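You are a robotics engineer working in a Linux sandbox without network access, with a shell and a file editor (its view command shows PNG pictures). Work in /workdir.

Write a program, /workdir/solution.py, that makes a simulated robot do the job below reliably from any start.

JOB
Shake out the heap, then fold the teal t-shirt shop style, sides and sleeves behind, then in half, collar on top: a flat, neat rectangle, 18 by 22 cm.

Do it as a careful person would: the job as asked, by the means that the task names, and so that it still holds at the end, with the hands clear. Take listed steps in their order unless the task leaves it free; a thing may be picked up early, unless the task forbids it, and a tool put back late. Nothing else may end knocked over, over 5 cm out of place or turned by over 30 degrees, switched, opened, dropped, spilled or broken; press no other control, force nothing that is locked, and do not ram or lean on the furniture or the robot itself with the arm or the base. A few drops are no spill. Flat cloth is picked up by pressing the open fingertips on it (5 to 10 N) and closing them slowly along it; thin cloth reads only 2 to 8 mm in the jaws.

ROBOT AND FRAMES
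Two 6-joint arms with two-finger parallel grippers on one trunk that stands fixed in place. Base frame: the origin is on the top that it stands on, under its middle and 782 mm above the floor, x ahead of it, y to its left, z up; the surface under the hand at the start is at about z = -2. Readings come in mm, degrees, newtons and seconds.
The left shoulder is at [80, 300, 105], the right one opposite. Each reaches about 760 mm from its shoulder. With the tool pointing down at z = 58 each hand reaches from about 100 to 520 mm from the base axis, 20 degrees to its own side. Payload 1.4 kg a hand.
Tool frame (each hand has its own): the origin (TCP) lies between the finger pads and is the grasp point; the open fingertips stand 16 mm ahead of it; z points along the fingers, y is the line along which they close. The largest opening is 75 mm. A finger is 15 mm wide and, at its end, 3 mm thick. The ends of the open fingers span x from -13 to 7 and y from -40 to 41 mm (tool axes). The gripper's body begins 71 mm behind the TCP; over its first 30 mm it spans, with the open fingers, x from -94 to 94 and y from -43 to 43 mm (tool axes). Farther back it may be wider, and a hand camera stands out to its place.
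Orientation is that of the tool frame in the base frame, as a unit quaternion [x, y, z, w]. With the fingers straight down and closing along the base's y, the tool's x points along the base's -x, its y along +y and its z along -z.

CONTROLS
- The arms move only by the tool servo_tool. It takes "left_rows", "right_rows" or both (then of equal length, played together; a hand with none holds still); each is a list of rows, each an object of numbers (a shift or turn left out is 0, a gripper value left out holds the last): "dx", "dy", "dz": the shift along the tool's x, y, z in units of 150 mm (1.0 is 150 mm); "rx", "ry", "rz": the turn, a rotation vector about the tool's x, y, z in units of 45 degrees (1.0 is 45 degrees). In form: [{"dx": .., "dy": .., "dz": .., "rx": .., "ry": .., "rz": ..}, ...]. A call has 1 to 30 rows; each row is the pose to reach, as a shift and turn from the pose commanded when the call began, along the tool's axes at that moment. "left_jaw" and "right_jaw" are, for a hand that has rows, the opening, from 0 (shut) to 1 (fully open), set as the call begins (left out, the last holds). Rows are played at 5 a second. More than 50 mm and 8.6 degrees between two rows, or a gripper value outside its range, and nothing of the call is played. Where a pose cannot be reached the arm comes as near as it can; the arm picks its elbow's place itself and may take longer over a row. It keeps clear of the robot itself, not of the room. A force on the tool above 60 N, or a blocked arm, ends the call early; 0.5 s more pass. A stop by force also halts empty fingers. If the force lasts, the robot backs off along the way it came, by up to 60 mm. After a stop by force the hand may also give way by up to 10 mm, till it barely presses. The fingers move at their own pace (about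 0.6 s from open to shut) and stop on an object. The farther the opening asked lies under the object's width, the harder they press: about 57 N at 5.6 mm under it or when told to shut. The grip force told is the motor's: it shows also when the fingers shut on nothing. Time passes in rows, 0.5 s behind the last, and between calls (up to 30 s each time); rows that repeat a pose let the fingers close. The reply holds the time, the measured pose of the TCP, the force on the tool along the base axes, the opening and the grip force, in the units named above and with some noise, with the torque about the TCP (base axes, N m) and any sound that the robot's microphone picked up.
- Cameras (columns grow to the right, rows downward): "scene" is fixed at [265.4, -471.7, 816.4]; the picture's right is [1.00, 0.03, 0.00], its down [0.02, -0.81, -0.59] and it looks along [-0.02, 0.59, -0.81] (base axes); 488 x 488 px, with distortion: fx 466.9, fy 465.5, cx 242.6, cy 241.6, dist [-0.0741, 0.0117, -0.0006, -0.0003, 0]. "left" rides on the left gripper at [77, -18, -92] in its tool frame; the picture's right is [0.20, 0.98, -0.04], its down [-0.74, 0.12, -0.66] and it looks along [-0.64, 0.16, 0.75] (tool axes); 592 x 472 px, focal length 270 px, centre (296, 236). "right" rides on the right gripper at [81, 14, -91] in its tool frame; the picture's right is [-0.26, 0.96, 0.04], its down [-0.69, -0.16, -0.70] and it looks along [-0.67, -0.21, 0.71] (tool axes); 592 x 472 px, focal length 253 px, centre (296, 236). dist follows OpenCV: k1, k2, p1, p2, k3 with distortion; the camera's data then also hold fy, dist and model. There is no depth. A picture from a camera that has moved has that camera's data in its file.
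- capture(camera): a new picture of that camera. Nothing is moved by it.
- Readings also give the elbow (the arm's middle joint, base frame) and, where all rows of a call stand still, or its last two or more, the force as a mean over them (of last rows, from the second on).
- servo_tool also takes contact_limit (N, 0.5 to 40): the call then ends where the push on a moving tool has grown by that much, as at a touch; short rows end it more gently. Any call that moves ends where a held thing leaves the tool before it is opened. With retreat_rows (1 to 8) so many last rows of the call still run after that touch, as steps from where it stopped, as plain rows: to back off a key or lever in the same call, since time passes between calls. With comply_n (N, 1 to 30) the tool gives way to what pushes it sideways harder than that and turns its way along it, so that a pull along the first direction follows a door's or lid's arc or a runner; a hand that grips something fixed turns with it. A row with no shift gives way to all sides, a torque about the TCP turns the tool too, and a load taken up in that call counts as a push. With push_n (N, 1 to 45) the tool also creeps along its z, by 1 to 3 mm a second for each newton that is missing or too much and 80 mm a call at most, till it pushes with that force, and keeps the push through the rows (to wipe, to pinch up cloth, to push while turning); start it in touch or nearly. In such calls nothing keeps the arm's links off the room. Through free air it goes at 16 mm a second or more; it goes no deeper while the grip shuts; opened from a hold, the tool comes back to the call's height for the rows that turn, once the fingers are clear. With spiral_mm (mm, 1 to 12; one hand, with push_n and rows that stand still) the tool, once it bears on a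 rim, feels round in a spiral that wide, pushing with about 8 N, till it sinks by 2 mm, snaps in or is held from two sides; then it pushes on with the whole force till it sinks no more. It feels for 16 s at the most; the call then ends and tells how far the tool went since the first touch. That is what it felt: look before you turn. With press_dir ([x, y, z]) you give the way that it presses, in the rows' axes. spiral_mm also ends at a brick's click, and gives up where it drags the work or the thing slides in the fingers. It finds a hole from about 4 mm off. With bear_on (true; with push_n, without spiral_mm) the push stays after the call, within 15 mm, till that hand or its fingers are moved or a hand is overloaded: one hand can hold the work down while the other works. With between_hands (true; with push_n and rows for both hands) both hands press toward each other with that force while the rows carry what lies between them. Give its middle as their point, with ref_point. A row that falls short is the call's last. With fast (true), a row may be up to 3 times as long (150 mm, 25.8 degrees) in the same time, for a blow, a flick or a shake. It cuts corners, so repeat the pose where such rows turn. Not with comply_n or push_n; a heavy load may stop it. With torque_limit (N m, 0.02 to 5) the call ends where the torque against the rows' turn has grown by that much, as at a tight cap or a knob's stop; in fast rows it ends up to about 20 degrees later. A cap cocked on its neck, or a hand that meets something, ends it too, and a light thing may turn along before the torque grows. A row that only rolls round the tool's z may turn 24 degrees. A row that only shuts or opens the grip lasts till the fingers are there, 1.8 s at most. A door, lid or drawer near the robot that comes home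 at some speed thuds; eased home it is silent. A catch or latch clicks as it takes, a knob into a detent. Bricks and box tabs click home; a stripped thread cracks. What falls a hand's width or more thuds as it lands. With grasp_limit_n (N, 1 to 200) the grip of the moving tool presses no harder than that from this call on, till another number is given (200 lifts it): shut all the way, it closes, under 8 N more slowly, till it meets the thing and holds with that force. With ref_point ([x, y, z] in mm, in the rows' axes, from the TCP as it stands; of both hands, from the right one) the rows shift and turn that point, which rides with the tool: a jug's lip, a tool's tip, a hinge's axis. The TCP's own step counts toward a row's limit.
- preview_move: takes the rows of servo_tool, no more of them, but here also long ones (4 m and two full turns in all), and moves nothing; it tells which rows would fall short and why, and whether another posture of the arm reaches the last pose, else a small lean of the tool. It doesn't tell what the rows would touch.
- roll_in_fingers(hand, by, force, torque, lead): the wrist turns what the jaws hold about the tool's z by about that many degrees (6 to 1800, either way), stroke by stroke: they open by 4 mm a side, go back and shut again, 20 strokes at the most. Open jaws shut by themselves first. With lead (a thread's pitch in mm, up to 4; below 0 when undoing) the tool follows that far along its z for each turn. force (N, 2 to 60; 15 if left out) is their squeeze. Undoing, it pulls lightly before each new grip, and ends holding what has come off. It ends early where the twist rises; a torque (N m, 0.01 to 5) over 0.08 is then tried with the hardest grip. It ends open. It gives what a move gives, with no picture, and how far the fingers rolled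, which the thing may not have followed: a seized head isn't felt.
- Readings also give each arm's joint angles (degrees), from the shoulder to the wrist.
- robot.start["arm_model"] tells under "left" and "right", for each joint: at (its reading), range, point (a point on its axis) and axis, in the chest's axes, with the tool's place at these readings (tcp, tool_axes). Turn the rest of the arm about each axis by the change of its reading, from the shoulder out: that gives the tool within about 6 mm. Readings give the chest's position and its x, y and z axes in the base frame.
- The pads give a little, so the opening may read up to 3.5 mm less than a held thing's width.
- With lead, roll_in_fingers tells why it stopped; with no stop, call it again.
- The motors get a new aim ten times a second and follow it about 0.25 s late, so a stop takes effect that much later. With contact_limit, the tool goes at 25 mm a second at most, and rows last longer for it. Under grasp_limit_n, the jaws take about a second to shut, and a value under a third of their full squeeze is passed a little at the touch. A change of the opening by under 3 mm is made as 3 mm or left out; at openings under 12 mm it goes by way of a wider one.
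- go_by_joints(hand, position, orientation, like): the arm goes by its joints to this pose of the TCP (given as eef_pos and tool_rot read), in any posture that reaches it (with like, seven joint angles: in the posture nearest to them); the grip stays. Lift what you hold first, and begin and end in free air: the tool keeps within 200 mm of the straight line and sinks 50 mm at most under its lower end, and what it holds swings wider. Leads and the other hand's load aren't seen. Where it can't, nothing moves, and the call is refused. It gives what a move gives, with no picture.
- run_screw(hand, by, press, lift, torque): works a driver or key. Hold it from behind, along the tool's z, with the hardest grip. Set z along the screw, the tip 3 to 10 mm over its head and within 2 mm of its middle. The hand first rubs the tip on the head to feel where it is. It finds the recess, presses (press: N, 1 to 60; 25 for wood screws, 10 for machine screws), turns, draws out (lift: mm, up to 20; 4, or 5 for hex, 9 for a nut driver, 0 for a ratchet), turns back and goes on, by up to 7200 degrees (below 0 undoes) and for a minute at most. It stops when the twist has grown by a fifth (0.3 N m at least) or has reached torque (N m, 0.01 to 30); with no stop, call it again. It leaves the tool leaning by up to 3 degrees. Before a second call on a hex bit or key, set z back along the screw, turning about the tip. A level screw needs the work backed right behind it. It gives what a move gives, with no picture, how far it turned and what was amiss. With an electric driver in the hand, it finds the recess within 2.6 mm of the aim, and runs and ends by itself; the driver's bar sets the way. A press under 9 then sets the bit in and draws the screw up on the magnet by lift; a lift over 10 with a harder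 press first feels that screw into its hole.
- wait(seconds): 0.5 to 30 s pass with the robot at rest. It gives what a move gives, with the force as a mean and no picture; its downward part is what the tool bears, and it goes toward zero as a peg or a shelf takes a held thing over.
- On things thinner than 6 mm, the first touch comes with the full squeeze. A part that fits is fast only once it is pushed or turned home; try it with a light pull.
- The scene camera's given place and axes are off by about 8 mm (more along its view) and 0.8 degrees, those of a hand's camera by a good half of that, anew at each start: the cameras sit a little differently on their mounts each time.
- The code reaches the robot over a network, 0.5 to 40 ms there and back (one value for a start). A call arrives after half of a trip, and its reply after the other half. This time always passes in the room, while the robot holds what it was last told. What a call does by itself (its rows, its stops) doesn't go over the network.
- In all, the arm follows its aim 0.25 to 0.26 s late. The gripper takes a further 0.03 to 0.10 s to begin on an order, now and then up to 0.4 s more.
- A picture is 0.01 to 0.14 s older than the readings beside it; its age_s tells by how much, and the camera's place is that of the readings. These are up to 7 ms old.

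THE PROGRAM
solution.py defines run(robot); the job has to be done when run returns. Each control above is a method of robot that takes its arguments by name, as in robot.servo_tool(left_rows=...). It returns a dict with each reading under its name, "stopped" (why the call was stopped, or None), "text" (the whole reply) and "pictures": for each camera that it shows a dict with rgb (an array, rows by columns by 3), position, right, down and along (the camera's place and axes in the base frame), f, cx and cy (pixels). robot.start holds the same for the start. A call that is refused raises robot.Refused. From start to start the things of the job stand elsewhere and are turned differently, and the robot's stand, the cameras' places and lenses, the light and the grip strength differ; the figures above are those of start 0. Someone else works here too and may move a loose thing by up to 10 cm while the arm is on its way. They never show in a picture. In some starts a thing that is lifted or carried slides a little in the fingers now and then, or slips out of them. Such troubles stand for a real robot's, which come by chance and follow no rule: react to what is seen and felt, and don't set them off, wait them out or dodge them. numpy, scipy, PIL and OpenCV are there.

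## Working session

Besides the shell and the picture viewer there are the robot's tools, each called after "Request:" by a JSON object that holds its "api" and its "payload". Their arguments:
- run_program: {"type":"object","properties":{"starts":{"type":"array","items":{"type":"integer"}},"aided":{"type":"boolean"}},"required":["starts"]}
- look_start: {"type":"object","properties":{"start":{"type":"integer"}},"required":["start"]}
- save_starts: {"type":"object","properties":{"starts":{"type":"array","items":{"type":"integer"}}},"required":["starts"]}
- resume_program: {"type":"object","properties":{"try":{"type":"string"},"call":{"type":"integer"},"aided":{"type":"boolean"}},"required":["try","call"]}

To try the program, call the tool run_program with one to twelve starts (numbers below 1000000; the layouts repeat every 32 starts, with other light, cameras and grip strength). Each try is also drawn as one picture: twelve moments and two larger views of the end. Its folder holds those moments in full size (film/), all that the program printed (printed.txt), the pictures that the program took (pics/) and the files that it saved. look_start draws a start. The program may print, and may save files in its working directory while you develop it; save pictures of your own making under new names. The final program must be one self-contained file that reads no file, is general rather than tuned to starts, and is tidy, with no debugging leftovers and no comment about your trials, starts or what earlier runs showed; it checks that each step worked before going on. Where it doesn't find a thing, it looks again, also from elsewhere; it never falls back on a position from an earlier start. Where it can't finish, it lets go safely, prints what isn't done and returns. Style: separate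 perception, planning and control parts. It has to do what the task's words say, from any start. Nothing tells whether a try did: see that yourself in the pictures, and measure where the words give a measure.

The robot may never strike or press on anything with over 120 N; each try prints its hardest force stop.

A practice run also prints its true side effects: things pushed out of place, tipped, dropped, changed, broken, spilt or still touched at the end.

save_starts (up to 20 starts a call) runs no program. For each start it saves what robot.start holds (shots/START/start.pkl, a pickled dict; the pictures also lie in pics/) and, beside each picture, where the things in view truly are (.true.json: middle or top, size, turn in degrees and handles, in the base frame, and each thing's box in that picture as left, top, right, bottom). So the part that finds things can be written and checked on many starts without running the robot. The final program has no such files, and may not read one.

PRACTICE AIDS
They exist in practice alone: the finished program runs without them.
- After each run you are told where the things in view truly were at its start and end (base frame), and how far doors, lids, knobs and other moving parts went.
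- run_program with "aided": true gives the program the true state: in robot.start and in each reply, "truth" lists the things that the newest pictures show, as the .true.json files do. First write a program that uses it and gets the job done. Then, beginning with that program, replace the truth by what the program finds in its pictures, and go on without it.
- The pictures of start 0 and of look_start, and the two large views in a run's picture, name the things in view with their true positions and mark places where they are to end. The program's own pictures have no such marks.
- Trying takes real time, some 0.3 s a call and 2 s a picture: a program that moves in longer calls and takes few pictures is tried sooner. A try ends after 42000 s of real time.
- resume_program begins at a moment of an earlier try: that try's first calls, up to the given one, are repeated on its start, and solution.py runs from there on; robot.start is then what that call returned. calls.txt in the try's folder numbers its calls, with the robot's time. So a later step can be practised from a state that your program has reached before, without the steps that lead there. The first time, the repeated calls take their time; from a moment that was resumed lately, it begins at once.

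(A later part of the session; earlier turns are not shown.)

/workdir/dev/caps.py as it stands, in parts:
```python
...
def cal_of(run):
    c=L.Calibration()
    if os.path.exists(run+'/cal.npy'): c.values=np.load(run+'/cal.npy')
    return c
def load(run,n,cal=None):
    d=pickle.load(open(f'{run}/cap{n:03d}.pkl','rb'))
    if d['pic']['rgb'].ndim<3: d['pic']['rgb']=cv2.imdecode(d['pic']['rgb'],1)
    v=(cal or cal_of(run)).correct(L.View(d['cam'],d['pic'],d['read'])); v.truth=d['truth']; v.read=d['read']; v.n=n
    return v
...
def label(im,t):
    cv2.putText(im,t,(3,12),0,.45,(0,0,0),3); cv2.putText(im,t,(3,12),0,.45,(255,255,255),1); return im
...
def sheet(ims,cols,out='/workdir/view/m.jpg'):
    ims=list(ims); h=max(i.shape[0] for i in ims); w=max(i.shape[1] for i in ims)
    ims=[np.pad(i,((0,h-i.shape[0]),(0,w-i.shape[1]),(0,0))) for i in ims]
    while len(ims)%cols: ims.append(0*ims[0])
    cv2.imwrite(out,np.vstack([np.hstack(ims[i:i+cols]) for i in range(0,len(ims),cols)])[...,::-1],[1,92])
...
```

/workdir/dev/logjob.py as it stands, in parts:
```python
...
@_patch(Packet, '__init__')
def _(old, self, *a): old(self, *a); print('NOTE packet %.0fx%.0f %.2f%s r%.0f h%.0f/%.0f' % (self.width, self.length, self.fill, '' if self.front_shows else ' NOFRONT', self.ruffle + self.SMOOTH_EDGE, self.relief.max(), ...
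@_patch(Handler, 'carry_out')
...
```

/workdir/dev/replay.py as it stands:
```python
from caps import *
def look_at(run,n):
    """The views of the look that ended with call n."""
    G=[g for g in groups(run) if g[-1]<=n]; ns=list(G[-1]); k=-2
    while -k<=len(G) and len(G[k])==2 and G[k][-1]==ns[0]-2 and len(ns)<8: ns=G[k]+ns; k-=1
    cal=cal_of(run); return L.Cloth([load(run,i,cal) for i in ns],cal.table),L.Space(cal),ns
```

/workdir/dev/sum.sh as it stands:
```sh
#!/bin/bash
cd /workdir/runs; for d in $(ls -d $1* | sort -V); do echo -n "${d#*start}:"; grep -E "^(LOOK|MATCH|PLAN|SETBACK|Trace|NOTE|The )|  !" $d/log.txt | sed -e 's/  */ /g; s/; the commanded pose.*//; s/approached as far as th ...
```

Request:
{"api": "run_program", "payload": {"starts": [257,258,261,262,267,268,270,273,278,280,283,285], "aided": true}}

```text
start 257: the program ran to its end; ended at 766 s after 490 calls; force stops 0; side effects: none; picture: runs/045_start257/film.png
truly, at the start (base frame, mm): teal t-shirt middle [324.0, 247.0, 24.0], its own corners (two of the hem, then the upper outer ends) [[328.0, 249.0, -2.0], [381.0, 272.0, -2.0], [389.0, 260.0, 8.0], [287.0, 219.0, -3.0]], the middle of its top edge [417.0, 190.0, -2.0], 23% lying open; green napkin middle [570.0, -225.0, -3.0], its own corners [[695.0, -370.0, -3.0], [715.0, -111.0, -3.0], [453.0, -86.0, -3.0], [433.0, -346.0, -3.0]], 100% lying open; lantern switch middle [726.0, -332.0, 28.0], turned to 0.0 degrees (shut 0.0, open 60.0); wind-up lantern middle [759.0, -394.0, 71.0], turned -152.0 degrees; bean bowl middle [761.0, 119.0, 22.0], turned 103.0 degrees
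truly, at the end (base frame, mm): teal t-shirt middle [440.0, 94.0, 10.0], its own corners (two of the hem, then the upper outer ends) [[515.0, 166.0, 13.0], [523.0, 155.0, 12.0], [436.0, 115.0, 15.0], [400.0, 82.0, 5.0]], the middle of its top edge [516.0, 173.0, 17.0], 26% lying open; green napkin middle [570.0, -225.0, -3.0], its own corners [[695.0, -370.0, -3.0], [715.0, -111.0, -3.0], [453.0, -86.0, -3.0], [433.0, -346.0, -3.0]], 100% lying open; lantern crank middle [727.0, -410.0, 183.0], turned to 0.0 degrees (shut 0.0, open 360.0); lantern switch middle [726.0, -332.0, 28.0], turned to 0.0 degrees (shut 0.0, open 60.0)
truly, parts that move: lantern switch turns from 0 (shut) to 60 (open) degrees: 0 at the start, 0 to 0 on the way, 0 at the end; lantern crank turns from 0 (shut) to 360 (open) degrees: 0 at the start, 0 to 0 on the way, 0 at the end; coffee mill crank turns from 0 (shut) to 360 (open) degrees: 0 at the start, 0 to 0 on the way, 0 at the end; coffee mill drawer slides from 0 (shut) to 75 (open) mm: 0 at the start, 0 to 0 on the way, 0 at the end

start 258: the program ran to its end; ended at 714 s after 500 calls; force stops 0; side effects: none; picture: runs/045_start258/film.png
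truly, at the start (base frame, mm): teal t-shirt middle [396.0, 361.0, 18.0], its own corners (two of the hem, then the upper outer ends) [[415.0, 347.0, -5.0], [486.0, 334.0, -5.0], [455.0, 443.0, 19.0], [291.0, 367.0, -5.0]], the middle of its top edge [455.0, 271.0, -2.0], 26% lying open; green napkin middle [628.0, -136.0, -6.0], its own corners [[768.0, -265.0, -6.0], [759.0, -5.0, -6.0], [496.0, -11.0, -6.0], [505.0, -271.0, -6.0]], 100% lying open; bean bowl middle [799.0, 189.0, 19.0], turned 99.0 degrees
truly, at the end (base frame, mm): teal t-shirt middle [305.0, 63.0, 1.0], its own corners (two of the hem, then the upper outer ends) [[355.0, 319.0, 12.0], [553.0, 114.0, -3.0], [416.0, -117.0, -5.0], [155.0, 96.0, -5.0]], the middle of its top edge [188.0, -92.0, -5.0], 84% lying open
truly, parts that move: coffee mill crank turns from 0 (shut) to 360 (open) degrees: -0 at the start, -0 to -0 on the way, -0 at the end; lantern crank turns from 0 (shut) to 360 (open) degrees: 0 at the start, 0 to 0 on the way, 0 at the end
ne 1915, in _
    if _STATE.get('t', 0) > T_LIMIT[0] and not _STATE.get('stroke'): old(self); print('LOOK', _STATE['n']); raise SystemError('time')
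                                                                                                            ^^^^^^^^^^^^^^^^^^^^^^^^^
SystemError: time

start 261: the program ran to its end; ended at 619 s after 438 calls; force stops 0; side effects: none; picture: runs/045_start261/film.png
truly, at the start (base frame, mm): teal t-shirt middle [330.0, 296.0, 19.0], its own corners (two of the hem, then the upper outer ends) [[413.0, 350.0, 2.0], [374.0, 346.0, 4.0], [365.0, 429.0, -1.0], [327.0, 186.0, -3.0]], the middle of its top edge [261.0, 368.0, 6.0], 24% lying open; green napkin middle [538.0, -225.0, -3.0], its own corners [[656.0, -376.0, -3.0], [689.0, -118.0, -3.0], [429.0, -81.0, -3.0], [395.0, -339.0, -3.0]], 100% lying open; lantern crank middle [753.0, -428.0, 182.0], turned to 0.0 degrees (shut 0.0, open 360.0); lemon half middle [762.0, -173.0, 12.0], turned 107.0 degrees; bean bowl middle [715.0, 52.0, 22.0], turned 136.0 degrees; wind-up lantern middle [788.0, -437.0, 71.0], turned 165.0 degrees; lantern switch middle [806.0, -369.0, 28.0], turned to 0.0 degrees (shut 0.0, open 60.0)
truly, at the end (base frame, mm): teal t-shirt middle [501.0, 68.0, 8.0], its own corners (two of the hem, then the upper outer ends) [[558.0, 146.0, 1.0], [545.0, 122.0, 2.0], [493.0, 101.0, 10.0], [564.0, 13.0, 5.0]], the middle of its top edge [545.0, 179.0, 1.0], 25% lying open; green napkin middle [538.0, -225.0, -3.0], its own corners [[656.0, -376.0, -3.0], [689.0, -118.0, -3.0], [429.0, -81.0, -3.0], [395.0, -339.0, -3.0]], 100% lying open; lantern crank middle [753.0, -428.0, 182.0], turned to 0.0 degrees (shut 0.0, open 360.0); bean bowl middle [715.0, 52.0, 22.0], turned 136.0 degrees
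truly, parts that move: lantern crank turns from 0 (shut) to 360 (open) degrees: 0 at the start, 0 to 0 on the way, 0 at the end; lantern switch turns from 0 (shut) to 60 (open) degrees: 0 at the start, 0 to 0 on the way, 0 at the end; coffee mill crank turns from 0 (shut) to 360 (open) degrees: 0 at the start, 0 to 0 on the way, 0 at the end; coffee mill drawer slides from 0 (shut) to 75 (open) mm: 0 at the start, 0 to 0 on the way, 0 at the end

start 262: the program ran to its end; ended at 724 s after 473 calls; force stops 0; side effects: none; picture: runs/045_start262/film.png
truly, at the start (base frame, mm): teal t-shirt middle [214.0, 314.0, 20.0], its own corners (two of the hem, then the upper outer ends) [[226.0, 295.0, -5.0], [264.0, 343.0, -5.0], [290.0, 379.0, -4.0], [190.0, 230.0, -5.0]], the middle of its top edge [317.0, 319.0, -4.0], 24% lying open; green napkin middle [523.0, -138.0, -6.0], its own corners [[668.0, -263.0, -6.0], [651.0, -4.0, -6.0], [388.0, -17.0, -6.0], [405.0, -277.0, -6.0]], 100% lying open; bean bowl middle [649.0, 182.0, 19.0], turned 117.0 degrees; lantern switch middle [767.0, -152.0, 26.0], turned to 0.0 degrees (shut 0.0, open 60.0); lantern crank middle [802.0, -223.0, 180.0], turned to 0.0 degrees (shut 0.0, open 360.0); lemon half middle [741.0, -49.0, 10.0], turned 141.0 degrees; wind-up lantern middle [823.0, -194.0, 69.0], turned -126.0 degrees
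truly, at the end (base frame, mm): teal t-shirt middle [296.0, 22.0, -2.0], its own corners (two of the hem, then the upper outer ends) [[363.0, 289.0, -1.0], [565.0, 66.0, -5.0], [335.0, -175.0, -5.0], [127.0, 39.0, 24.0]], the middle of its top edge [149.0, -106.0, -5.0], 89% lying open; green napkin middle [523.0, -138.0, -6.0], its own corners [[667.0, -263.0, -6.0], [650.0, -4.0, -6.0], [387.0, -17.0, -6.0], [405.0, -277.0, -5.0]], 100% lying open; bean bowl middle [649.0, 182.0, 19.0], turned 117.0 degrees; lantern crank middle [802.0, -223.0, 180.0], turned to 0.0 degrees (shut 0.0, open 360.0); coffee mill crank middle [838.0, 194.0, 192.0], turned to 0.0 degrees (shut 0.0, open 360.0)
truly, parts that move: lantern switch turns from 0 (shut) to 60 (open) degrees: 0 at the start, 0 to 0 on the way, 0 at the end; lantern crank turns from 0 (shut) to 360 (open) degrees: 0 at the start, 0 to 0 on the way, 0 at the end; coffee mill crank turns from 0 (shut) to 360 (open) degrees: 0 at the start, 0 to 0 on the way, 0 at the end; coffee mill drawer slides from 0 (shut) to 75 (open) mm: 0 at the start, 0 to 0 on the way, 0 at the end
ne 1915, in _
    if _STATE.get('t', 0) > T_LIMIT[0] and not _STATE.get('stroke'): old(self); print('LOOK', _STATE['n']); raise SystemError('time')
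                                                                                                            ^^^^^^^^^^^^^^^^^^^^^^^^^
SystemError: time

start 267: the program ran to its end; ended at 320 s after 224 calls; force stops 0; side effects: none; picture: runs/045_start267/film.png
truly, at the start (base frame, mm): teal t-shirt middle [344.0, 350.0, 25.0], its own corners (two of the hem, then the upper outer ends) [[373.0, 395.0, -4.0], [344.0, 379.0, -4.0], [315.0, 339.0, -5.0], [361.0, 417.0, -4.0]], the middle of its top edge [225.0, 345.0, -4.0], 20% lying open; green napkin middle [586.0, -187.0, -5.0], its own corners [[719.0, -324.0, -5.0], [725.0, -64.0, -5.0], [462.0, -55.0, -5.0], [456.0, -315.0, -5.0]], 100% lying open; bean bowl middle [710.0, 191.0, 20.0], turned 146.0 degrees; lantern crank middle [798.0, -237.0, 180.0], turned to 0.0 degrees (shut 0.0, open 360.0); wind-up lantern middle [828.0, -256.0, 69.0], turned 149.0 degrees
truly, at the end (base frame, mm): teal t-shirt middle [459.0, 91.0, 7.0], its own corners (two of the hem, then the upper outer ends) [[518.0, 154.0, 9.0], [537.0, 131.0, 4.0], [473.0, 94.0, 12.0], [437.0, 73.0, -1.0]], the middle of its top edge [540.0, 170.0, -3.0], 26% lying open; green napkin middle [586.0, -187.0, -5.0], its own corners [[719.0, -324.0, -5.0], [725.0, -64.0, -5.0], [462.0, -55.0, -5.0], [456.0, -315.0, -5.0]], 100% lying open; lantern crank middle [798.0, -237.0, 180.0], turned to 0.0 degrees (shut 0.0, open 360.0); bean bowl middle [710.0, 191.0, 20.0], turned 146.0 degrees
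truly, parts that move: lantern crank turns from 0 (shut) to 360 (open) degrees: 0 at the start, 0 to 0 on the way, 0 at the end; coffee mill crank turns from 0 (shut) to 360 (open) degrees: 0 at the start, 0 to 0 on the way, 0 at the end; lantern switch turns from 0 (shut) to 60 (open) degrees: 0 at the start, 0 to 0 on the way, 0 at the end; coffee mill drawer slides from 0 (shut) to 75 (open) mm: 0 at the start, 0 to 0 on the way, 0 at the end

start 268: the program ran to its end; ended at 369 s after 249 calls; force stops 0; side effects: none; picture: runs/045_start268/film.png
truly, at the start (base frame, mm): teal t-shirt middle [309.0, 220.0, 25.0], its own corners (two of the hem, then the upper outer ends) [[345.0, 162.0, -2.0], [339.0, 206.0, 15.0], [397.0, 235.0, -3.0], [229.0, 154.0, -3.0]], the middle of its top edge [340.0, 314.0, 3.0], 20% lying open; green napkin middle [542.0, -290.0, -3.0], its own corners [[666.0, -434.0, -3.0], [687.0, -175.0, -3.0], [425.0, -151.0, -3.0], [404.0, -410.0, -3.0]], 100% lying open; lemon half middle [773.0, -217.0, 13.0], turned 133.0 degrees; wind-up lantern middle [786.0, -384.0, 71.0], turned 118.0 degrees; bean bowl middle [704.0, 41.0, 22.0], turned 86.0 degrees; near right chair middle [580.0, 223.0, -257.0], turned -4.0 degrees
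truly, at the end (base frame, mm): teal t-shirt middle [430.0, 37.0, 10.0], its own corners (two of the hem, then the upper outer ends) [[523.0, 106.0, 15.0], [539.0, 56.0, 11.0], [428.0, 14.0, 4.0], [370.0, 86.0, 7.0]], the middle of its top edge [526.0, 65.0, 6.0], 26% lying open; green napkin middle [542.0, -290.0, -3.0], its own corners [[666.0, -434.0, -3.0], [687.0, -175.0, -3.0], [425.0, -151.0, -3.0], [404.0, -410.0, -3.0]], 100% lying open; lantern crank middle [770.0, -353.0, 183.0], turned to 0.0 degrees (shut 0.0, open 360.0); bean bowl middle [704.0, 41.0, 22.0], turned 86.0 degrees
truly, parts that move: lantern crank turns from 0 (shut) to 360 (open) degrees: 0 at the start, 0 to 0 on the way, 0 at the end; coffee mill crank turns from 0 (shut) to 360 (open) degrees: 0 at the start, 0 to 0 on the way, 0 at the end; coffee mill drawer slides from 0 (shut) to 75 (open) mm: 0 at the start, 0 to 0 on the way, 0 at the end; lantern switch turns from 0 (shut) to 60 (open) degrees: 0 at the start, 0 to 0 on the way, 0 at the end

start 270: the program ran to its end; ended at 430 s after 284 calls; force stops 0; side effects: none; picture: runs/045_start270/film.png
truly, at the start (base frame, mm): teal t-shirt middle [335.0, 335.0, 28.0], its own corners (two of the hem, then the upper outer ends) [[372.0, 317.0, 1.0], [373.0, 384.0, 1.0], [363.0, 411.0, 13.0], [341.0, 251.0, 1.0]], the middle of its top edge [389.0, 414.0, 2.0], 21% lying open; green napkin middle [621.0, -149.0, 0.0], its own corners [[757.0, -284.0, 0.0], [756.0, -23.0, 0.0], [493.0, -21.0, 0.0], [494.0, -281.0, 0.0]], 100% lying open; bean bowl middle [775.0, 125.0, 25.0], turned 67.0 degrees
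truly, at the end (base frame, mm): teal t-shirt middle [379.0, 154.0, 13.0], its own corners (two of the hem, then the upper outer ends) [[454.0, 234.0, 17.0], [456.0, 218.0, 10.0], [345.0, 172.0, 20.0], [348.0, 150.0, 8.0]], the middle of its top edge [456.0, 236.0, 20.0], 25% lying open; green napkin middle [621.0, -149.0, 0.0], its own corners [[757.0, -284.0, 0.0], [756.0, -23.0, 0.0], [493.0, -21.0, 0.0], [494.0, -281.0, 0.0]], 100% lying open
truly, parts that move: coffee mill crank turns from 0 (shut) to 360 (open) degrees: -0 at the start, -0 to -0 on the way, -0 at the end; coffee mill drawer slides from 0 (shut) to 75 (open) mm: -0 at the start, -0 to -0 on the way, -0 at the end

start 273: the program ran to its end; ended at 55 s after 54 calls; force stops 0; side effects: child tee is still touched; picture: runs/045_start273/film.png
truly, at the start (base frame, mm): teal t-shirt middle [259.0, 299.0, 20.0], its own corners (two of the hem, then the upper outer ends) [[288.0, 362.0, 9.0], [217.0, 342.0, -7.0], [157.0, 276.0, -7.0], [305.0, 383.0, -7.0]], the middle of its top edge [244.0, 206.0, 4.0], 20% lying open; green napkin middle [474.0, -249.0, -7.0], its own corners [[603.0, -390.0, -7.0], [617.0, -130.0, -7.0], [354.0, -113.0, -7.0], [340.0, -372.0, -7.0]], 100% lying open; bean bowl middle [644.0, 130.0, 18.0], turned 130.0 degrees; lantern switch middle [788.0, -356.0, 24.0], turned to 0.0 degrees (shut 0.0, open 60.0); wind-up lantern middle [781.0, -426.0, 67.0], turned 174.0 degrees; near right chair middle [500.0, 264.0, -261.0], turned -2.0 degrees
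truly, at the end (base frame, mm): teal t-shirt middle [315.0, 211.0, 139.0], its own corners (two of the hem, then the upper outer ends) [[222.0, 192.0, -6.0], [393.0, 126.0, 3.0], [376.0, 237.0, 162.0], [256.0, 283.0, 82.0]], the middle of its top edge [320.0, 269.0, 292.0], 21% lying open; green napkin middle [474.0, -249.0, -7.0], its own corners [[603.0, -390.0, -7.0], [617.0, -130.0, -7.0], [354.0, -113.0, -7.0], [340.0, -372.0, -7.0]], 100% lying open
truly, parts that move: lantern switch turns from 0 (shut) to 60 (open) degrees: 0 at the start, 0 to 0 on the way, 0 at the end; coffee mill crank turns from 0 (shut) to 360 (open) degrees: 0 at the start, 0 to 0 on the way, 0 at the end; lantern crank turns from 0 (shut) to 360 (open) degrees: 0 at the start, 0 to 0 on the way, 0 at the end

start 278: the program ran to its end; ended at 769 s after 573 calls; force stops 0; side effects: none; picture: runs/045_start278/film.png
truly, at the start (base frame, mm): teal t-shirt middle [315.0, 276.0, 18.0], its own corners (two of the hem, then the upper outer ends) [[227.0, 268.0, -6.0], [284.0, 268.0, 24.0], [249.0, 213.0, 23.0], [364.0, 348.0, -7.0]], the middle of its top edge [261.0, 188.0, -2.0], 21% lying open; green napkin middle [562.0, -178.0, -8.0], its own corners [[705.0, -306.0, -8.0], [692.0, -46.0, -7.0], [429.0, -56.0, -8.0], [442.0, -315.0, -7.0]], 100% lying open; bean bowl middle [637.0, 151.0, 18.0], turned 46.0 degrees; lantern switch middle [788.0, -274.0, 24.0], turned to 0.0 degrees (shut 0.0, open 60.0); wind-up lantern middle [816.0, -338.0, 67.0], turned -156.0 degrees; lemon half middle [771.0, -93.0, 8.0], turned 52.0 degrees; near right chair middle [534.0, 335.0, -261.0], turned 4.0 degrees
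truly, at the end (base frame, mm): teal t-shirt middle [432.0, 125.0, 4.0], its own corners (two of the hem, then the upper outer ends) [[452.0, 249.0, 2.0], [481.0, 207.0, 4.0], [396.0, 143.0, 0.0], [366.0, 142.0, 2.0]], the middle of its top edge [493.0, 213.0, 11.0], 27% lying open; green napkin middle [562.0, -178.0, -7.0], its own corners [[705.0, -306.0, -8.0], [692.0, -46.0, -7.0], [429.0, -56.0, -7.0], [442.0, -315.0, -7.0]], 100% lying open
truly, parts that move: lantern switch turns from 0 (shut) to 60 (open) degrees: 0 at the start, 0 to 0 on the way, 0 at the end; lantern crank turns from 0 (shut) to 360 (open) degrees: 0 at the start, 0 to 0 on the way, 0 at the end; coffee mill crank turns from 0 (shut) to 360 (open) degrees: 0 at the start, 0 to 0 on the way, 0 at the end

start 280: the program ran to its end; ended at 793 s after 548 calls; force stops 0; side effects: none; picture: runs/045_start280/film.png
truly, at the start (base frame, mm): teal t-shirt middle [314.0, 300.0, 27.0], its own corners (two of the hem, then the upper outer ends) [[298.0, 325.0, -3.0], [284.0, 273.0, -3.0], [275.0, 246.0, 5.0], [299.0, 383.0, -2.0]], the middle of its top edge [245.0, 246.0, -2.0], 20% lying open; green napkin middle [521.0, -211.0, -3.0], its own corners [[643.0, -359.0, -3.0], [668.0, -100.0, -3.0], [407.0, -71.0, -3.0], [382.0, -329.0, -3.0]], 100% lying open; lemon half middle [753.0, -161.0, 12.0], turned 109.0 degrees; lantern crank middle [802.0, -334.0, 183.0], turned to 0.0 degrees (shut 0.0, open 360.0); bean bowl middle [744.0, 93.0, 22.0], turned 34.0 degrees; wind-up lantern middle [834.0, -350.0, 71.0], turned 154.0 degrees; near right chair middle [568.0, 300.0, -257.0], turned -5.0 degrees
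truly, at the end (base frame, mm): teal t-shirt middle [504.0, 118.0, 10.0], its own corners (two of the hem, then the upper outer ends) [[569.0, 185.0, 7.0], [567.0, 170.0, 10.0], [507.0, 180.0, 12.0], [512.0, 99.0, 5.0]], the middle of its top edge [589.0, 186.0, 1.0], 25% lying open; green napkin middle [522.0, -213.0, -3.0], its own corners [[642.0, -363.0, -3.0], [671.0, -104.0, -3.0], [411.0, -71.0, -3.0], [381.0, -329.0, -3.0]], 100% lying open; lantern crank middle [802.0, -334.0, 183.0], turned to 0.0 degrees (shut 0.0, open 360.0)
truly, parts that move: lantern crank turns from 0 (shut) to 360 (open) degrees: 0 at the start, 0 to 0 on the way, 0 at the end; coffee mill crank turns from 0 (shut) to 360 (open) degrees: 0 at the start, 0 to 0 on the way, 0 at the end; coffee mill drawer slides from 0 (shut) to 75 (open) mm: 0 at the start, 0 to 0 on the way, 0 at the end; lantern switch turns from 0 (shut) to 60 (open) degrees: 0 at the start, 0 to 0 on the way, 0 at the end

start 283: the program ran to its end; ended at 738 s after 513 calls; force stops 0; side effects: none; picture: runs/045_start283/film.png
truly, at the start (base frame, mm): teal t-shirt middle [326.0, 278.0, 19.0], its own corners (two of the hem, then the upper outer ends) [[344.0, 271.0, -8.0], [382.0, 327.0, -8.0], [390.0, 338.0, 16.0], [304.0, 216.0, -8.0]], the middle of its top edge [407.0, 296.0, 6.0], 23% lying open; green napkin middle [521.0, -209.0, -8.0], its own corners [[638.0, -360.0, -8.0], [672.0, -102.0, -8.0], [412.0, -64.0, -8.0], [378.0, -322.0, -8.0]], 100% lying open; lantern switch middle [715.0, -366.0, 23.0], turned to 0.0 degrees (shut 0.0, open 60.0); lantern crank middle [704.0, -444.0, 177.0], turned to 0.0 degrees (shut 0.0, open 360.0); wind-up lantern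 middle [738.0, -432.0, 66.0], turned -161.0 degrees; bean bowl middle [733.0, 117.0, 17.0], turned 82.0 degrees
truly, at the end (base frame, mm): teal t-shirt middle [302.0, 60.0, -3.0], its own corners (two of the hem, then the upper outer ends) [[396.0, 315.0, 20.0], [562.0, 65.0, 2.0], [345.0, -188.0, 4.0], [147.0, 87.0, -8.0]], the middle of its top edge [138.0, -45.0, -7.0], 87% lying open; green napkin middle [521.0, -209.0, -8.0], its own corners [[638.0, -361.0, -8.0], [673.0, -103.0, -8.0], [413.0, -64.0, -8.0], [378.0, -322.0, -8.0]], 100% lying open
truly, parts that move: lantern switch turns from 0 (shut) to 60 (open) degrees: 0 at the start, 0 to 0 on the way, 0 at the end; lantern crank turns from 0 (shut) to 360 (open) degrees: 0 at the start, 0 to 0 on the way, 0 at the end; coffee mill crank turns from 0 (shut) to 360 (open) degrees: 0 at the start, 0 to 0 on the way, 0 at the end; coffee mill drawer slides from 0 (shut) to 75 (open) mm: 0 at the start, 0 to 0 on the way, 0 at the end
ne 1915, in _
    if _STATE.get('t', 0) > T_LIMIT[0] and not _STATE.get('stroke'): old(self); print('LOOK', _STATE['n']); raise SystemError('time')
                                                                                                            ^^^^^^^^^^^^^^^^^^^^^^^^^
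SystemError: time

start 285: the program ran to its end; ended at 522 s after 384 calls; force stops 0; side effects: none; picture: runs/045_start285/film.png
truly, at the start (base frame, mm): teal t-shirt middle [232.0, 264.0, 23.0], its own corners (two of the hem, then the upper outer ends) [[188.0, 254.0, -5.0], [176.0, 317.0, -5.0], [242.0, 305.0, -5.0], [217.0, 172.0, -6.0]], the middle of its top edge [315.0, 358.0, -4.0], 21% lying open; green napkin middle [552.0, -209.0, -6.0], its own corners [[692.0, -339.0, -6.0], [683.0, -78.0, -6.0], [420.0, -85.0, -6.0], [429.0, -344.0, -6.0]], 100% lying open; bean bowl middle [659.0, 169.0, 19.0], turned 52.0 degrees; lemon half middle [754.0, -116.0, 10.0], turned 73.0 degrees; lantern switch middle [809.0, -294.0, 25.0], turned to 0.0 degrees (shut 0.0, open 60.0); lantern crank middle [819.0, -372.0, 180.0], turned to 0.0 degrees (shut 0.0, open 360.0)
truly, at the end (base frame, mm): teal t-shirt middle [480.0, 72.0, 7.0], its own corners (two of the hem, then the upper outer ends) [[555.0, 155.0, 3.0], [558.0, 117.0, 6.0], [460.0, 136.0, 11.0], [504.0, 32.0, 3.0]], the middle of its top edge [564.0, 141.0, 6.0], 25% lying open; green napkin middle [552.0, -209.0, -6.0], its own corners [[692.0, -339.0, -6.0], [683.0, -78.0, -6.0], [420.0, -85.0, -6.0], [429.0, -344.0, -6.0]], 100% lying open; bean bowl middle [659.0, 169.0, 19.0], turned 52.0 degrees; lantern crank middle [819.0, -372.0, 180.0], turned to 0.0 degrees (shut 0.0, open 360.0)
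truly, parts that move: lantern switch turns from 0 (shut) to 60 (open) degrees: 0 at the start, 0 to 0 on the way, 0 at the end; lantern crank turns from 0 (shut) to 360 (open) degrees: 0 at the start, 0 to 0 on the way, 0 at the end; coffee mill crank turns from 0 (shut) to 360 (open) degrees: -0 at the start, -0 to -0 on the way, -0 at the end; coffee mill drawer slides from 0 (shut) to 75 (open) mm: 0 at the start, 0 to 0 on the way, 0 at the end
```

```bash
cd /workdir && dev/sum.sh 045 | sed 's/NOTE packet //g'; tail -22 runs/045_start273/log.txt | cut -c1-200; tail -8 runs/045_start273/calls.txt | cut -c1-200
```

```text
257: #27[.23] heap #47[.28] end #64[.41] ends<(-150) #90[.35] corn<(-155) #111[.52] corn<(-155) #134[.51] corn<(-155) #157[.49] corn<(-160) #178[f27 U] hem>(30) #197[f74s20 D] shou<(30) |the way is not clear carry_out/pinch/press/move/follow| #208[f70s12 D] shou<(30) #237[f82s38 D] hem>(30) #263[f83s54 D] shou<(30) #290[f34s20 D] hem>(30) #317[f49s14 D] shou<(30) #342[f41s4 D] hem>(30) #369[f46s0 D] shou<(30) #395[f12s0 D][f12] SIDE- #416[f11] SLIDE #432[f10] SIDE+ #448[f7] HALVE #464 |195x207 0.91 r300 h45/78| BRUSHr #472 |199x220 0.90 r68 h45/45| PAT5r #481 |196x221 0.90 r73 h39/43| PAT5r #490 |195x223 0.90 r66 h36/42| |The shirt is folded, 195 by 223 mm, with the collar on top.| t766.4 w6193
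258: #27[.26] heap #44[.35] end #63[.40] ends<(150) #92[.61] corn<(-155) #116[f27s60 D] shou<(45) #140[f24s70 D] hem>(40) #166[f16s24 D] shou<(45) #191[f10s24 D] shou<(45) #215[f10s26 D] side<(70) #237[f9s22 D] shou<(45) #262[f12s23 D] shou<(45) #286[f16s18 D][f16] SIDE- #307[f8] SIDE+ #326 #335[.44] heap #352[.24] end #370[.44] corn<(-155) #401[.58] corn<(-155) #425[f12s10 D] side<(-70) #451[f42s4 D] shou<(45) #476[f15s24 D] shou<(45) #500 |Traceback (most recent call last):| t714.4 w5764
261: #27[.24] heap #44[.35] end #65[.43] corn<(-150) #96[.60] corn<(-155) #121[f42 U] side>(-65) #143[.66] corn<(-170) #172[f93s135 D] corn<(-155) | ! left hand out of reach, : row 1 (row 1: the arm can't take that pose from this posture; short by | |a move ended early carry_out/spread/let_go/set_jaws/play| #208[.34] corn<(-170) |the shirt has been moved carry_out/pinch/press/check_unmoved| #225[.34] corn<(-155) #252[.41] corn<(-160) #290[.50] corn<(-155) #315[f95s2 D] shou<(25) #344[f19s8 D][f19] SIDE- #367[f23] SLIDE #387[f20] SIDE+ #403[f15] HALVE #421 |184x199 0.91 r149 h45/56| BRUSHr #429 |184x227 0.91 r33 h33/35| PAT5r #438 |186x226 0.91 r40 h33/29| |The shirt is folded, 186 by 226 mm, with the collar on top.| t618.9 w5648
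262: #27[.24] heap |the way is not clear carry_out/pinch/press/travel/passage| #40[.25] heap |the way is not clear carry_out/pinch/press/travel/passage| #53[.25] heap #70[.31] end #87[.33] ends<(-140) #111[.57] corn<(-180) #135[f70s134 D] side<(-70) #160[f8s13 D] shou<(35) #182[f4s26 D] hem>(25) #207[f4s37 D] shou<(35) #228[f8s37 D] hem>(30) #254[f6s25 D] shou<(35) #276[f6s18 D][f6] SIDE+ #291[f27] SIDE- |the cloth is not in the fingers stroke/pinch/check_held| #308 #314[f53s44 D] shou<(35) #335[f26s35 D] shou<(35) #357[f7s29 D] hem>(45) #381[f16s28 D] shou<(35) #402[f12s28 D] hem>(25) #426[f52s6 D] shou<(35) #449[f50s0 D] hem>(25) #473 |Traceback (most recent call last):| t724.2 w5996
267: #27[.21] heap #44[.25] end #61[.36] ends<(145) #84[f123s60 D] hem>(30) #107[f99s57 D] shou<(30) #134[f7s0 D][f7] SIDE- #153[f11] SLIDE #165[f8] SIDE+ #181[f6] HALVE #198 |188x195 0.95 r186 h57/59| BRUSHr #206 |188x225 0.95 r49 h39/36| PAT5r #215 |188x224 0.95 r47 h39/33| PAT5r #224 |187x224 0.96 r51 h36/33| |The shirt is folded, 187 by 224 mm, with the collar on top.| t320.1 w3089
268: #24[.20] heap #44[.34] end #62[.41] ends<(-150) #84[f177s0 D] shou<(-60) #107[f34 U] side<(-70) #127[f14s62 D] shou<(30) #148[f8s38 D] hem>(25) #172[f6s8 D][f6] SIDE+ #189[f6] SIDE- #207[f7] HALVE #223 |185x209 0.96 r169 h54/68| BRUSHr #231 |184x209 0.96 r61 h45/53| PAT5r #240 |185x211 0.96 r45 h39/52| PAT5r #249 |185x212 0.96 r57 h36/41| |The shirt is folded, 185 by 212 mm, with the collar on top.| t369.1 w3373
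270: #27[.23] heap #45[.27] end #62[.38] ends<(150) #84[.54] corn<(-160) #107[f127 U] shou<(45) #128[f52s30 D] shou<(45) #150[f59s27 D] side>(65) #173[f37s12 D] shou<(45) #196[f7s18 D] shou<(45) #217[f14s8 D][f14] SIDE- #235[f11] SIDE+ #250[f10] HALVE #267 |184x215 0.95 r47 h42/52| BRUSHr #275 |183x215 0.96 r53 h42/52| PAT5r #284 |183x217 0.95 r50 h33/36| |The shirt is folded, 183 by 217 mm, with the collar on top.| t429.7 w4045
273: #24[.18] heap #47[.19] |The job is not done: the shirt lies out of reach| |the shirt lies out of reach do/spread| t54.9 w654
278: #27[.21] heap #50[.36] end #74[.39] ends<(-140) #105[.61] corn<(130) #136[f68 U] shou<(40) #165[.49] corn<(-120) #195[f78s33 D] side<(25) #227[.58] corn<(115) #258[.46] corn<(155) #289[f40s52 D] shou<(35) #317[f46s26 D] shou<(35) #344[f49s24 D] hem>(25) #373[f78s52 D] shou<(35) #402[f16s16 D][f16] SIDE+ #425[f13] SLIDE #446[f11] SIDE- #469[f16] SLIDE #490[f12] HALVE #514 |193x204 0.93 r187 h57/61| BRUSHr #528 |194x213 0.94 r45 h45/42| PAT5r #543 |194x211 0.94 r35 h39/32| PAT5r #558 |194x212 0.95 r36 h45/31| PAT5r #573 |195x211 0.94 r39 h39/30| |The shirt is folded, 195 by 211 mm, with the collar on top.| t768.7 w6135
280: #24[.21] heap #44[.37] end #61[.30] ends<(-150) #98[f195 U] shou<(15) #120[f18 U] side>(20) #146[f47s64 D] shou<(25) #169[f10s50 D] hem>(25) #195[f8s0 D][f8] SIDE+ #213[f17] SIDE- #231[f18] SLIDE #243[f24] HALVE #258 |200x210 0.92 r173 h51/66| BRUSHl #269 |206x234 0.90 r61 h42/67| PAT5r #278 |207x238 0.88 r53 h45/62| PAT5r #287 |209x238 0.87 r34 h45/60| PAT5r #296 |209x236 0.88 r37 h51/52| #302[.30] heap #322[.29] end #342[.53] corn<(-175) #372[f67 U] shou<(25) #397[f36s42 D] shou<(25) #421[f10s27 D] hem>(25) #449[f6s0 D][f6] SIDE- #468[f6] SIDE+ #486[f13] SLIDE #498[f11] HALVE #513 |182x200 0.92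 r171 h60/76| BRUSHr #521 |168x227 0.94 r35 h45/41| PAT5r #530 |170x226 0.94 r32 h39/36| PAT5r #539 |171x229 0.94 r34 h39/36| PAT5r #548 |171x228 0.94 r36 h39/35| |The shirt is folded, 171 by 228 mm, with the collar on top.| t793.3 w6236
283: #27[.23] heap #51[.37] end #69[.44] corn<(-165) #92[f69s89 D] hem>(15) #115[.68] corn<(-155) #144[.60] corn<(-155) #176[f52s22 D] side>(-60) #206[f58s60 D] shou<(25) #237[f5s18 D] hem>(20) #267[f10s13 D][f10] SIDE+ #285[f8] SIDE- #303[f8] HALVE #319 |178x216 0.95 r96 h45/39| BRUSHr #327 |176x216 0.96 r90 h51/39| BRUSHr #335 |177x216 0.96 r91 h48/39| BRUSHr #343 |177x216 0.96 r109 h45/39| PAT5r #352 |178x217 0.96 r103 h42/35| PAT5r #361 |180x216 0.96 r84 h42/34| PAT5r #370 |181x216 0.96 r100 h39/33| #376[.22] heap #400[.22] end #425[.42] ends<(110) #459[f190s0 D] side<(25) #486[f68s32 D] shou<(25) #513 |Traceback (most recent call last):| t737.8 w5940
285: #27[.21] heap |the way is not clear carry_out/pinch/press/travel/passage| #40[.21] heap |the way is not clear carry_out/pinch/press/travel/passage| #53[.21] heap |the way is not clear carry_out/pinch/press/travel/passage| #66[.21] heap #83[.28] end #100[.35] ends<(-145) #122[.49] corn<(-155) #146[f116 U] shou<(25) #167[f57s17 D] shou<(25) #194[f55s4 D] hem>(30) #221[f17s0 D][f17] SIDE+ #240 #246[f100s126 D] hem>(30) |the way is not clear carry_out/pinch/press/move/follow| #258[f100s128 D] hem>(30) |the way is not clear carry_out/pinch/press/move/follow| #270[f99s125 D] side>(20) #294[f14s0 D][f14] SIDE- #312[f8] SLIDE #324[f6] SIDE+ #341[f16] HALVE #358 |178x214 0.94 r221 h45/72| BRUSHr #366 |176x221 0.95 r41 h45/43| PAT5r #375 |179x224 0.94 r35 h39/34| PAT5r #384 |180x224 0.94 r39 h36/34| |The shirt is folded, 180 by 224 mm, with the collar on top.| t522.4 w4197
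  #28 t17.3 w75 l[239 190 11] F[-3 -2 24] w3.7 r[299 -259 346] F[-1 -0 -1] w0.0 | [287 358 11][216 344 -7][149 285 -7][312 375 -7][233 207 -6] 0.19 91
  #29 t18.2 w94 l[248 193 21] F[-2 1 -1] w3.3 r[299 -259 346] F[1 -0 -2] w0.0 | [287 359 11][216 344 -7][149 285 -7][312 375 -7][242 212 1] 0.19 92
  #30 t19.1 w114 l[251 194 68] F[-0 0 -1] w3.3 r[299 -259 346] F[0 0 -1] w0.0 | [287 359 10][216 344 -7][151 284 -7][312 375 -7][245 212 48] 0.18 100
  #31 t19.9 w128 l[251 194 68] F[0 -0 -1] w3.3 r[299 -259 346] F[1 1 -1] w0.0 | [287 359 10][216 344 -7][151 284 -7][312 375 -7][245 212 48] 0.18 100
  #32 t26.4 w228 l[273 90 143] F[2 -2 1] w3.3 r[299 -259 346] F[-0 0 0] w0.0 | [294 -45 -4][270 -97 -6][244 -10 38][305 11 16][265 109 124] 0.22 142
  #33 t27.8 w250 l[277 226 31] F[2 -1 0] w3.3 r[299 -259 346] F[0 1 -1] w0.0 | [286 -35 -4][254 -99 0][260 61 23][329 53 16][262 235 16] 0.28 66
  #34 t28.9 w270 l[277 225 31] F[-1 1 -0] w49.6 r[299 -259 346] F[1 0 -1] w0.0 | [286 -35 -4][252 -99 -2][256 56 20][331 52 15][259 223 13] 0.29 62
  #35 t30.2 w295 l[277 227 106] F[-0 -1 0] w49.6 r[299 -259 346] F[0 1 0] w0.0 | [286 -35 -4][252 -99 -2][256 56 20][330 52 15][271 216 51] 0.29 89
  #36 t32.3 w333 l[273 126 356] F[1 1 2] w49.6 r[271 -126 358] F[-0 0 -2] w0.0 | [243 109 -4][321 25 2][347 96 171][214 114 84][291 136 309] 0.14 357
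  #39 t33.9 w358 l[429 216 326] F[-1 -1 -1] w1.9 r[433 -218 330] F[-2 -1 -3] w0.0 | [259 123 -5][385 65 -5][474 163 124][342 231 50][436 231 267] 0.21 321
  #42 t35.1 w377 l[332 294 329] F[0 0 2] w1.9 r[339 -299 334] F[0 1 1] w0.0 | [251 89 -4][396 134 -3][378 278 115][250 349 49][341 315 263] 0.23 316
  #45 t36.5 w400 l[300 116 333] F[-0 0 0] w1.9 r[305 -114 330] F[1 -0 2] w0.0 | [249 75 -5][384 140 2][330 108 128][189 98 60][296 134 270] 0.15 326
LOOK 47 a0.19 c0.35 f246 n(332,549,-169) 
The job is not done: the shirt lies out of reach
SETBACK the shirt lies out of reach do/spread
  #48 t38.9 w428 l[300 115 333] F[-1 0 0] w1.9 r[298 -260 348] F[1 0 2] w0.0 | [250 70 -5][383 141 1][338 107 128][206 134 57][302 134 271] 0.15 326
  #49 t45.5 w508 l[268 -111 378] F[1 -3 2] w1.5 r[298 -260 347] F[-0 0 2] w0.0 | [302 -30 -1][247 -174 -6][244 -148 150][342 -42 71][297 -122 289] 0.14 359
  #50 t48.9 w558 l[275 227 33] F[3 -1 0] w1.5 r[298 -260 347] F[2 0 1] w0.0 | [304 12 -4][227 -119 11][250 60 43][334 47 -7][275 221 16] 0.33 54
  #51 t50.0 w576 l[274 227 32] F[0 -0 0] w50.3 r[298 -260 347] F[0 -0 1] w0.0 | [304 12 -4][227 -120 10][242 55 24][334 47 -7][268 203 14] 0.33 50
  #52 t51.4 w599 l[274 226 108] F[1 -0 0] w50.3 r[298 -260 347] F[-0 0 2] w0.0 | [304 12 -4][227 -120 10][241 51 23][334 47 -7][281 195 59] 0.32 93
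  #53 t52.5 w618 l[274 225 108] F[1 -1 -1] w45.1 r[297 -259 347] F[0 -1 -1] w45.1 | [304 12 -4][228 -120 10][241 51 23][334 47 -7][281 196 59] 0.32 93
  #54 t54.9 w654 l[299 258 345] F[0 -2 -2] w45.1 r[297 -259 347] F[1 -0 1] w45.1 | [222 192 -6][392 125 3][377 236 163][257 283 82][320 269 292] 0.21 348
47 36.6 s capture
48 38.9 s servo_tool
49 45.5 s servo_tool
50 48.9 s servo_tool
51 50.0 s servo_tool
52 51.4 s servo_tool
53 52.5 s servo_tool
54 54.9 s servo_tool
```

```bash
cd /workdir && sed -n 1,200p runs/045_start273/log.txt | grep -n -A6 "^LOOK 24" | cut -c1-200; cat > dev/t.py <<'EOF'
from replay import *
run='/workdir/runs/045_start273'; cal=cal_of(run); ims=[]
for n in (26,37,38,40,41,47):
    v=load(run,n,cal); ims.append(label(v.rgb.copy(),str(n)+v.camera))
for f in sorted(glob.glob(run+'/film/*'))[-3:]: ims.append(label(np.ascontiguousarray(cv2.resize(cv2.imread(f),(592,472))[...,::-1]),f[-10:]))
sheet(ims,3)
EOF
python3 dev/t.py
```

```text
11:LOOK 24 a0.18 c0.18 f287 n(410,251,141) 
12-PLAN heap l(255,198 f-65 l10)
13-  #25 t14.0 w22 l[254 196 121] F[0 -1 0] w44.0 r[298 -259 346] F[1 -0 1] w0.0 | [288 362 9][217 342 -7][157 276 -7][305 383 -7][244 206 4] 0.20 91
14-  #27 t15.8 w43 l[252 193 11] F[0 -0 24] w44.0 r[299 -259 346] F[0 1 0] w0.0 | [288 362 9][217 342 -7][157 276 -7][305 383 -7][243 207 -6] 0.20 92
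15-  #28 t17.3 w75 l[239 190 11] F[-3 -2 24] w3.7 r[299 -259 346] F[-1 -0 -1] w0.0 | [287 358 11][216 344 -7][149 285 -7][312 375 -7][233 207 -6] 0.19 91
16-  #29 t18.2 w94 l[248 193 21] F[-2 1 -1] w3.3 r[299 -259 346] F[1 -0 -2] w0.0 | [287 359 11][216 344 -7][149 285 -7][312 375 -7][242 212 1] 0.19 92
17-  #30 t19.1 w114 l[251 194 68] F[-0 0 -1] w3.3 r[299 -259 346] F[0 0 -1] w0.0 | [287 359 10][216 344 -7][151 284 -7][312 375 -7][245 212 48] 0.18 100
```

View /workdir/view/m.jpg

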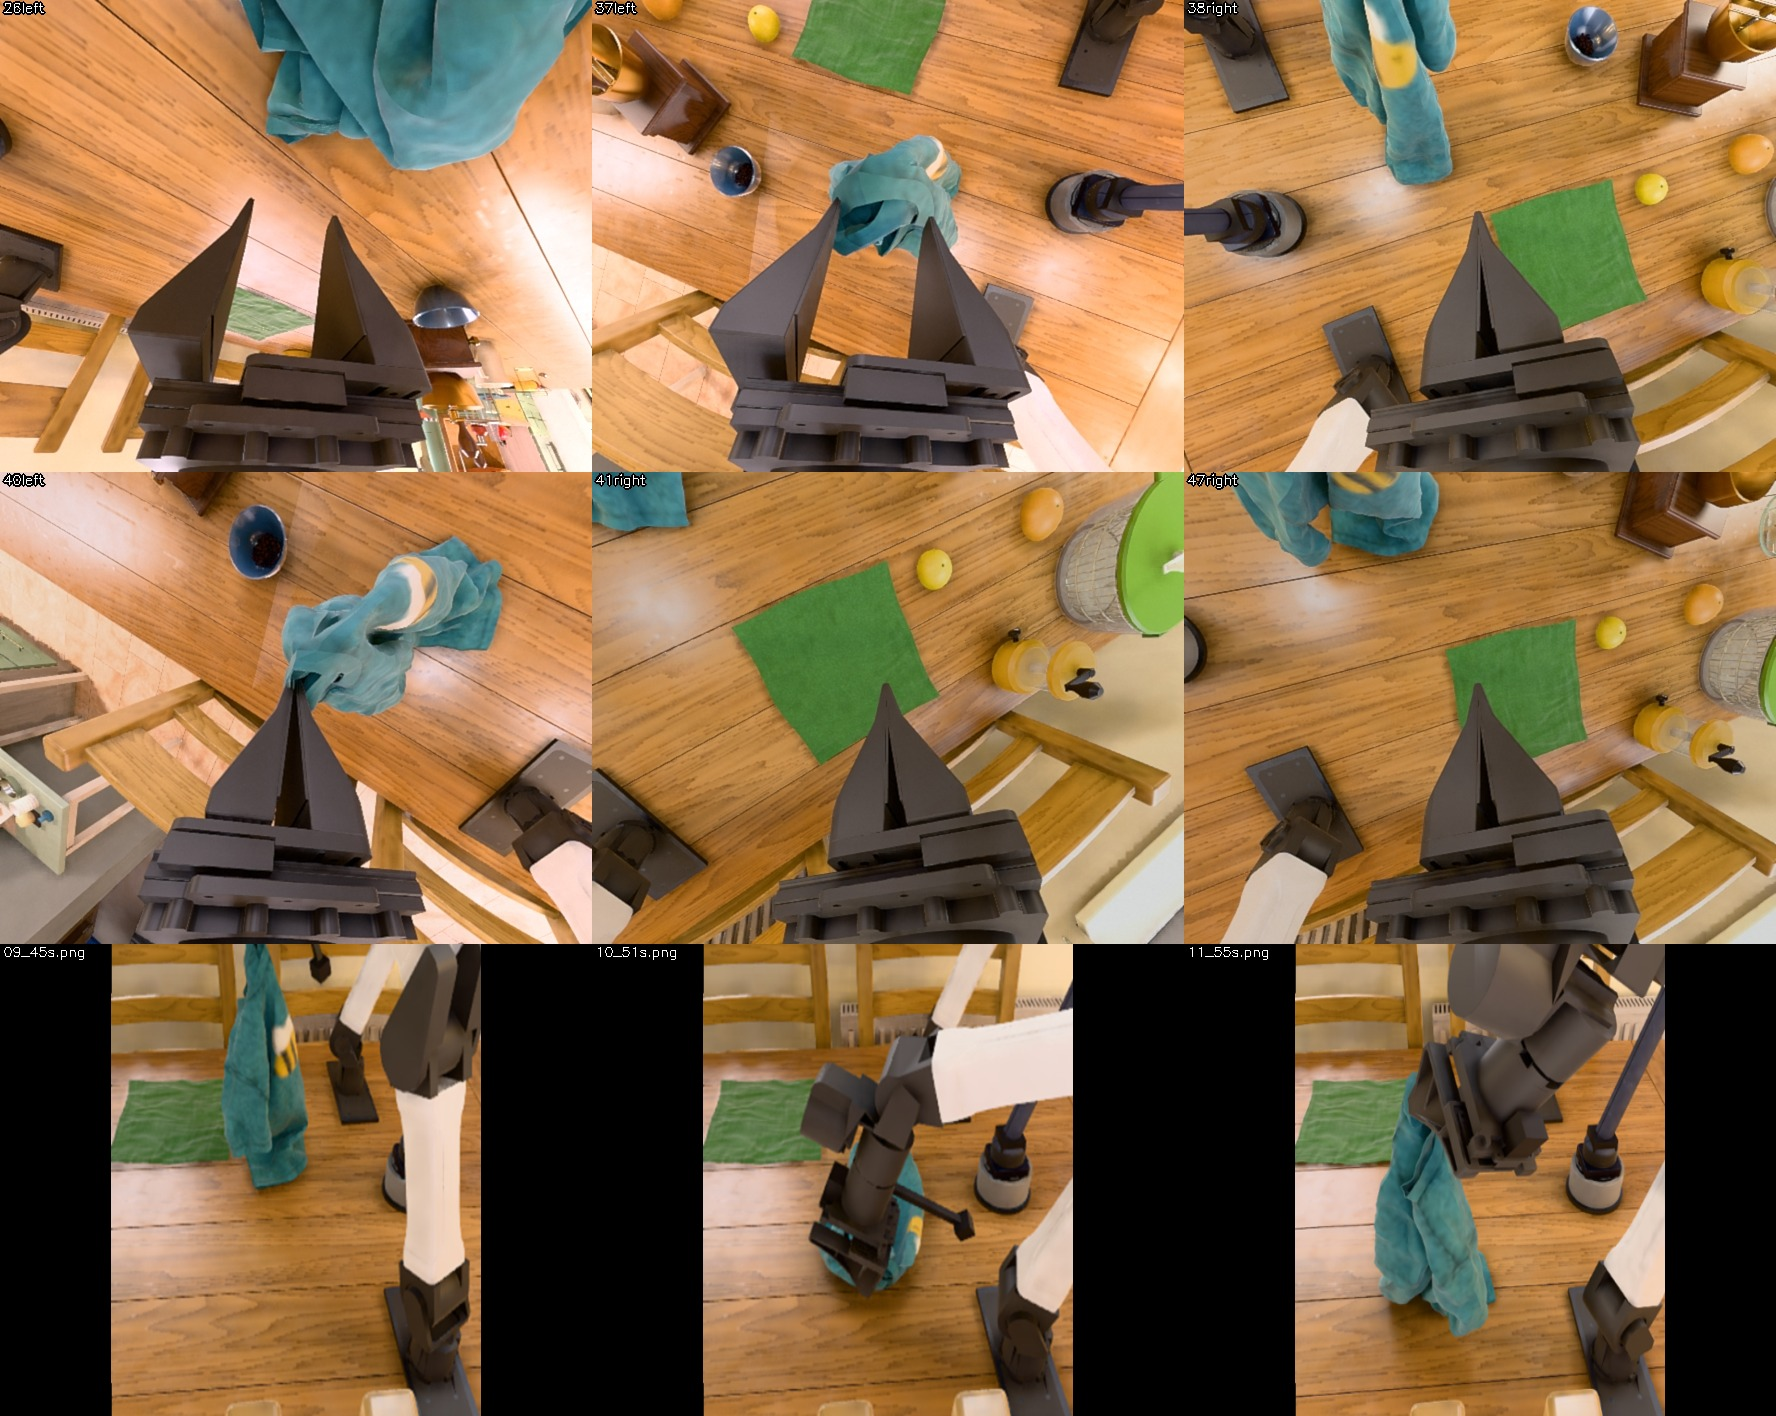

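```bash
cd /workdir && H=300 python3 dev/zoom.py 6 300 '045_start258:166,191,215,237,262,286,307,326,335,476' '045_start262:160,182,207,228,254,276,291,308,357,381' '045_start285:221,240,246' '045_start283:370'
```

```text
(no output)
```

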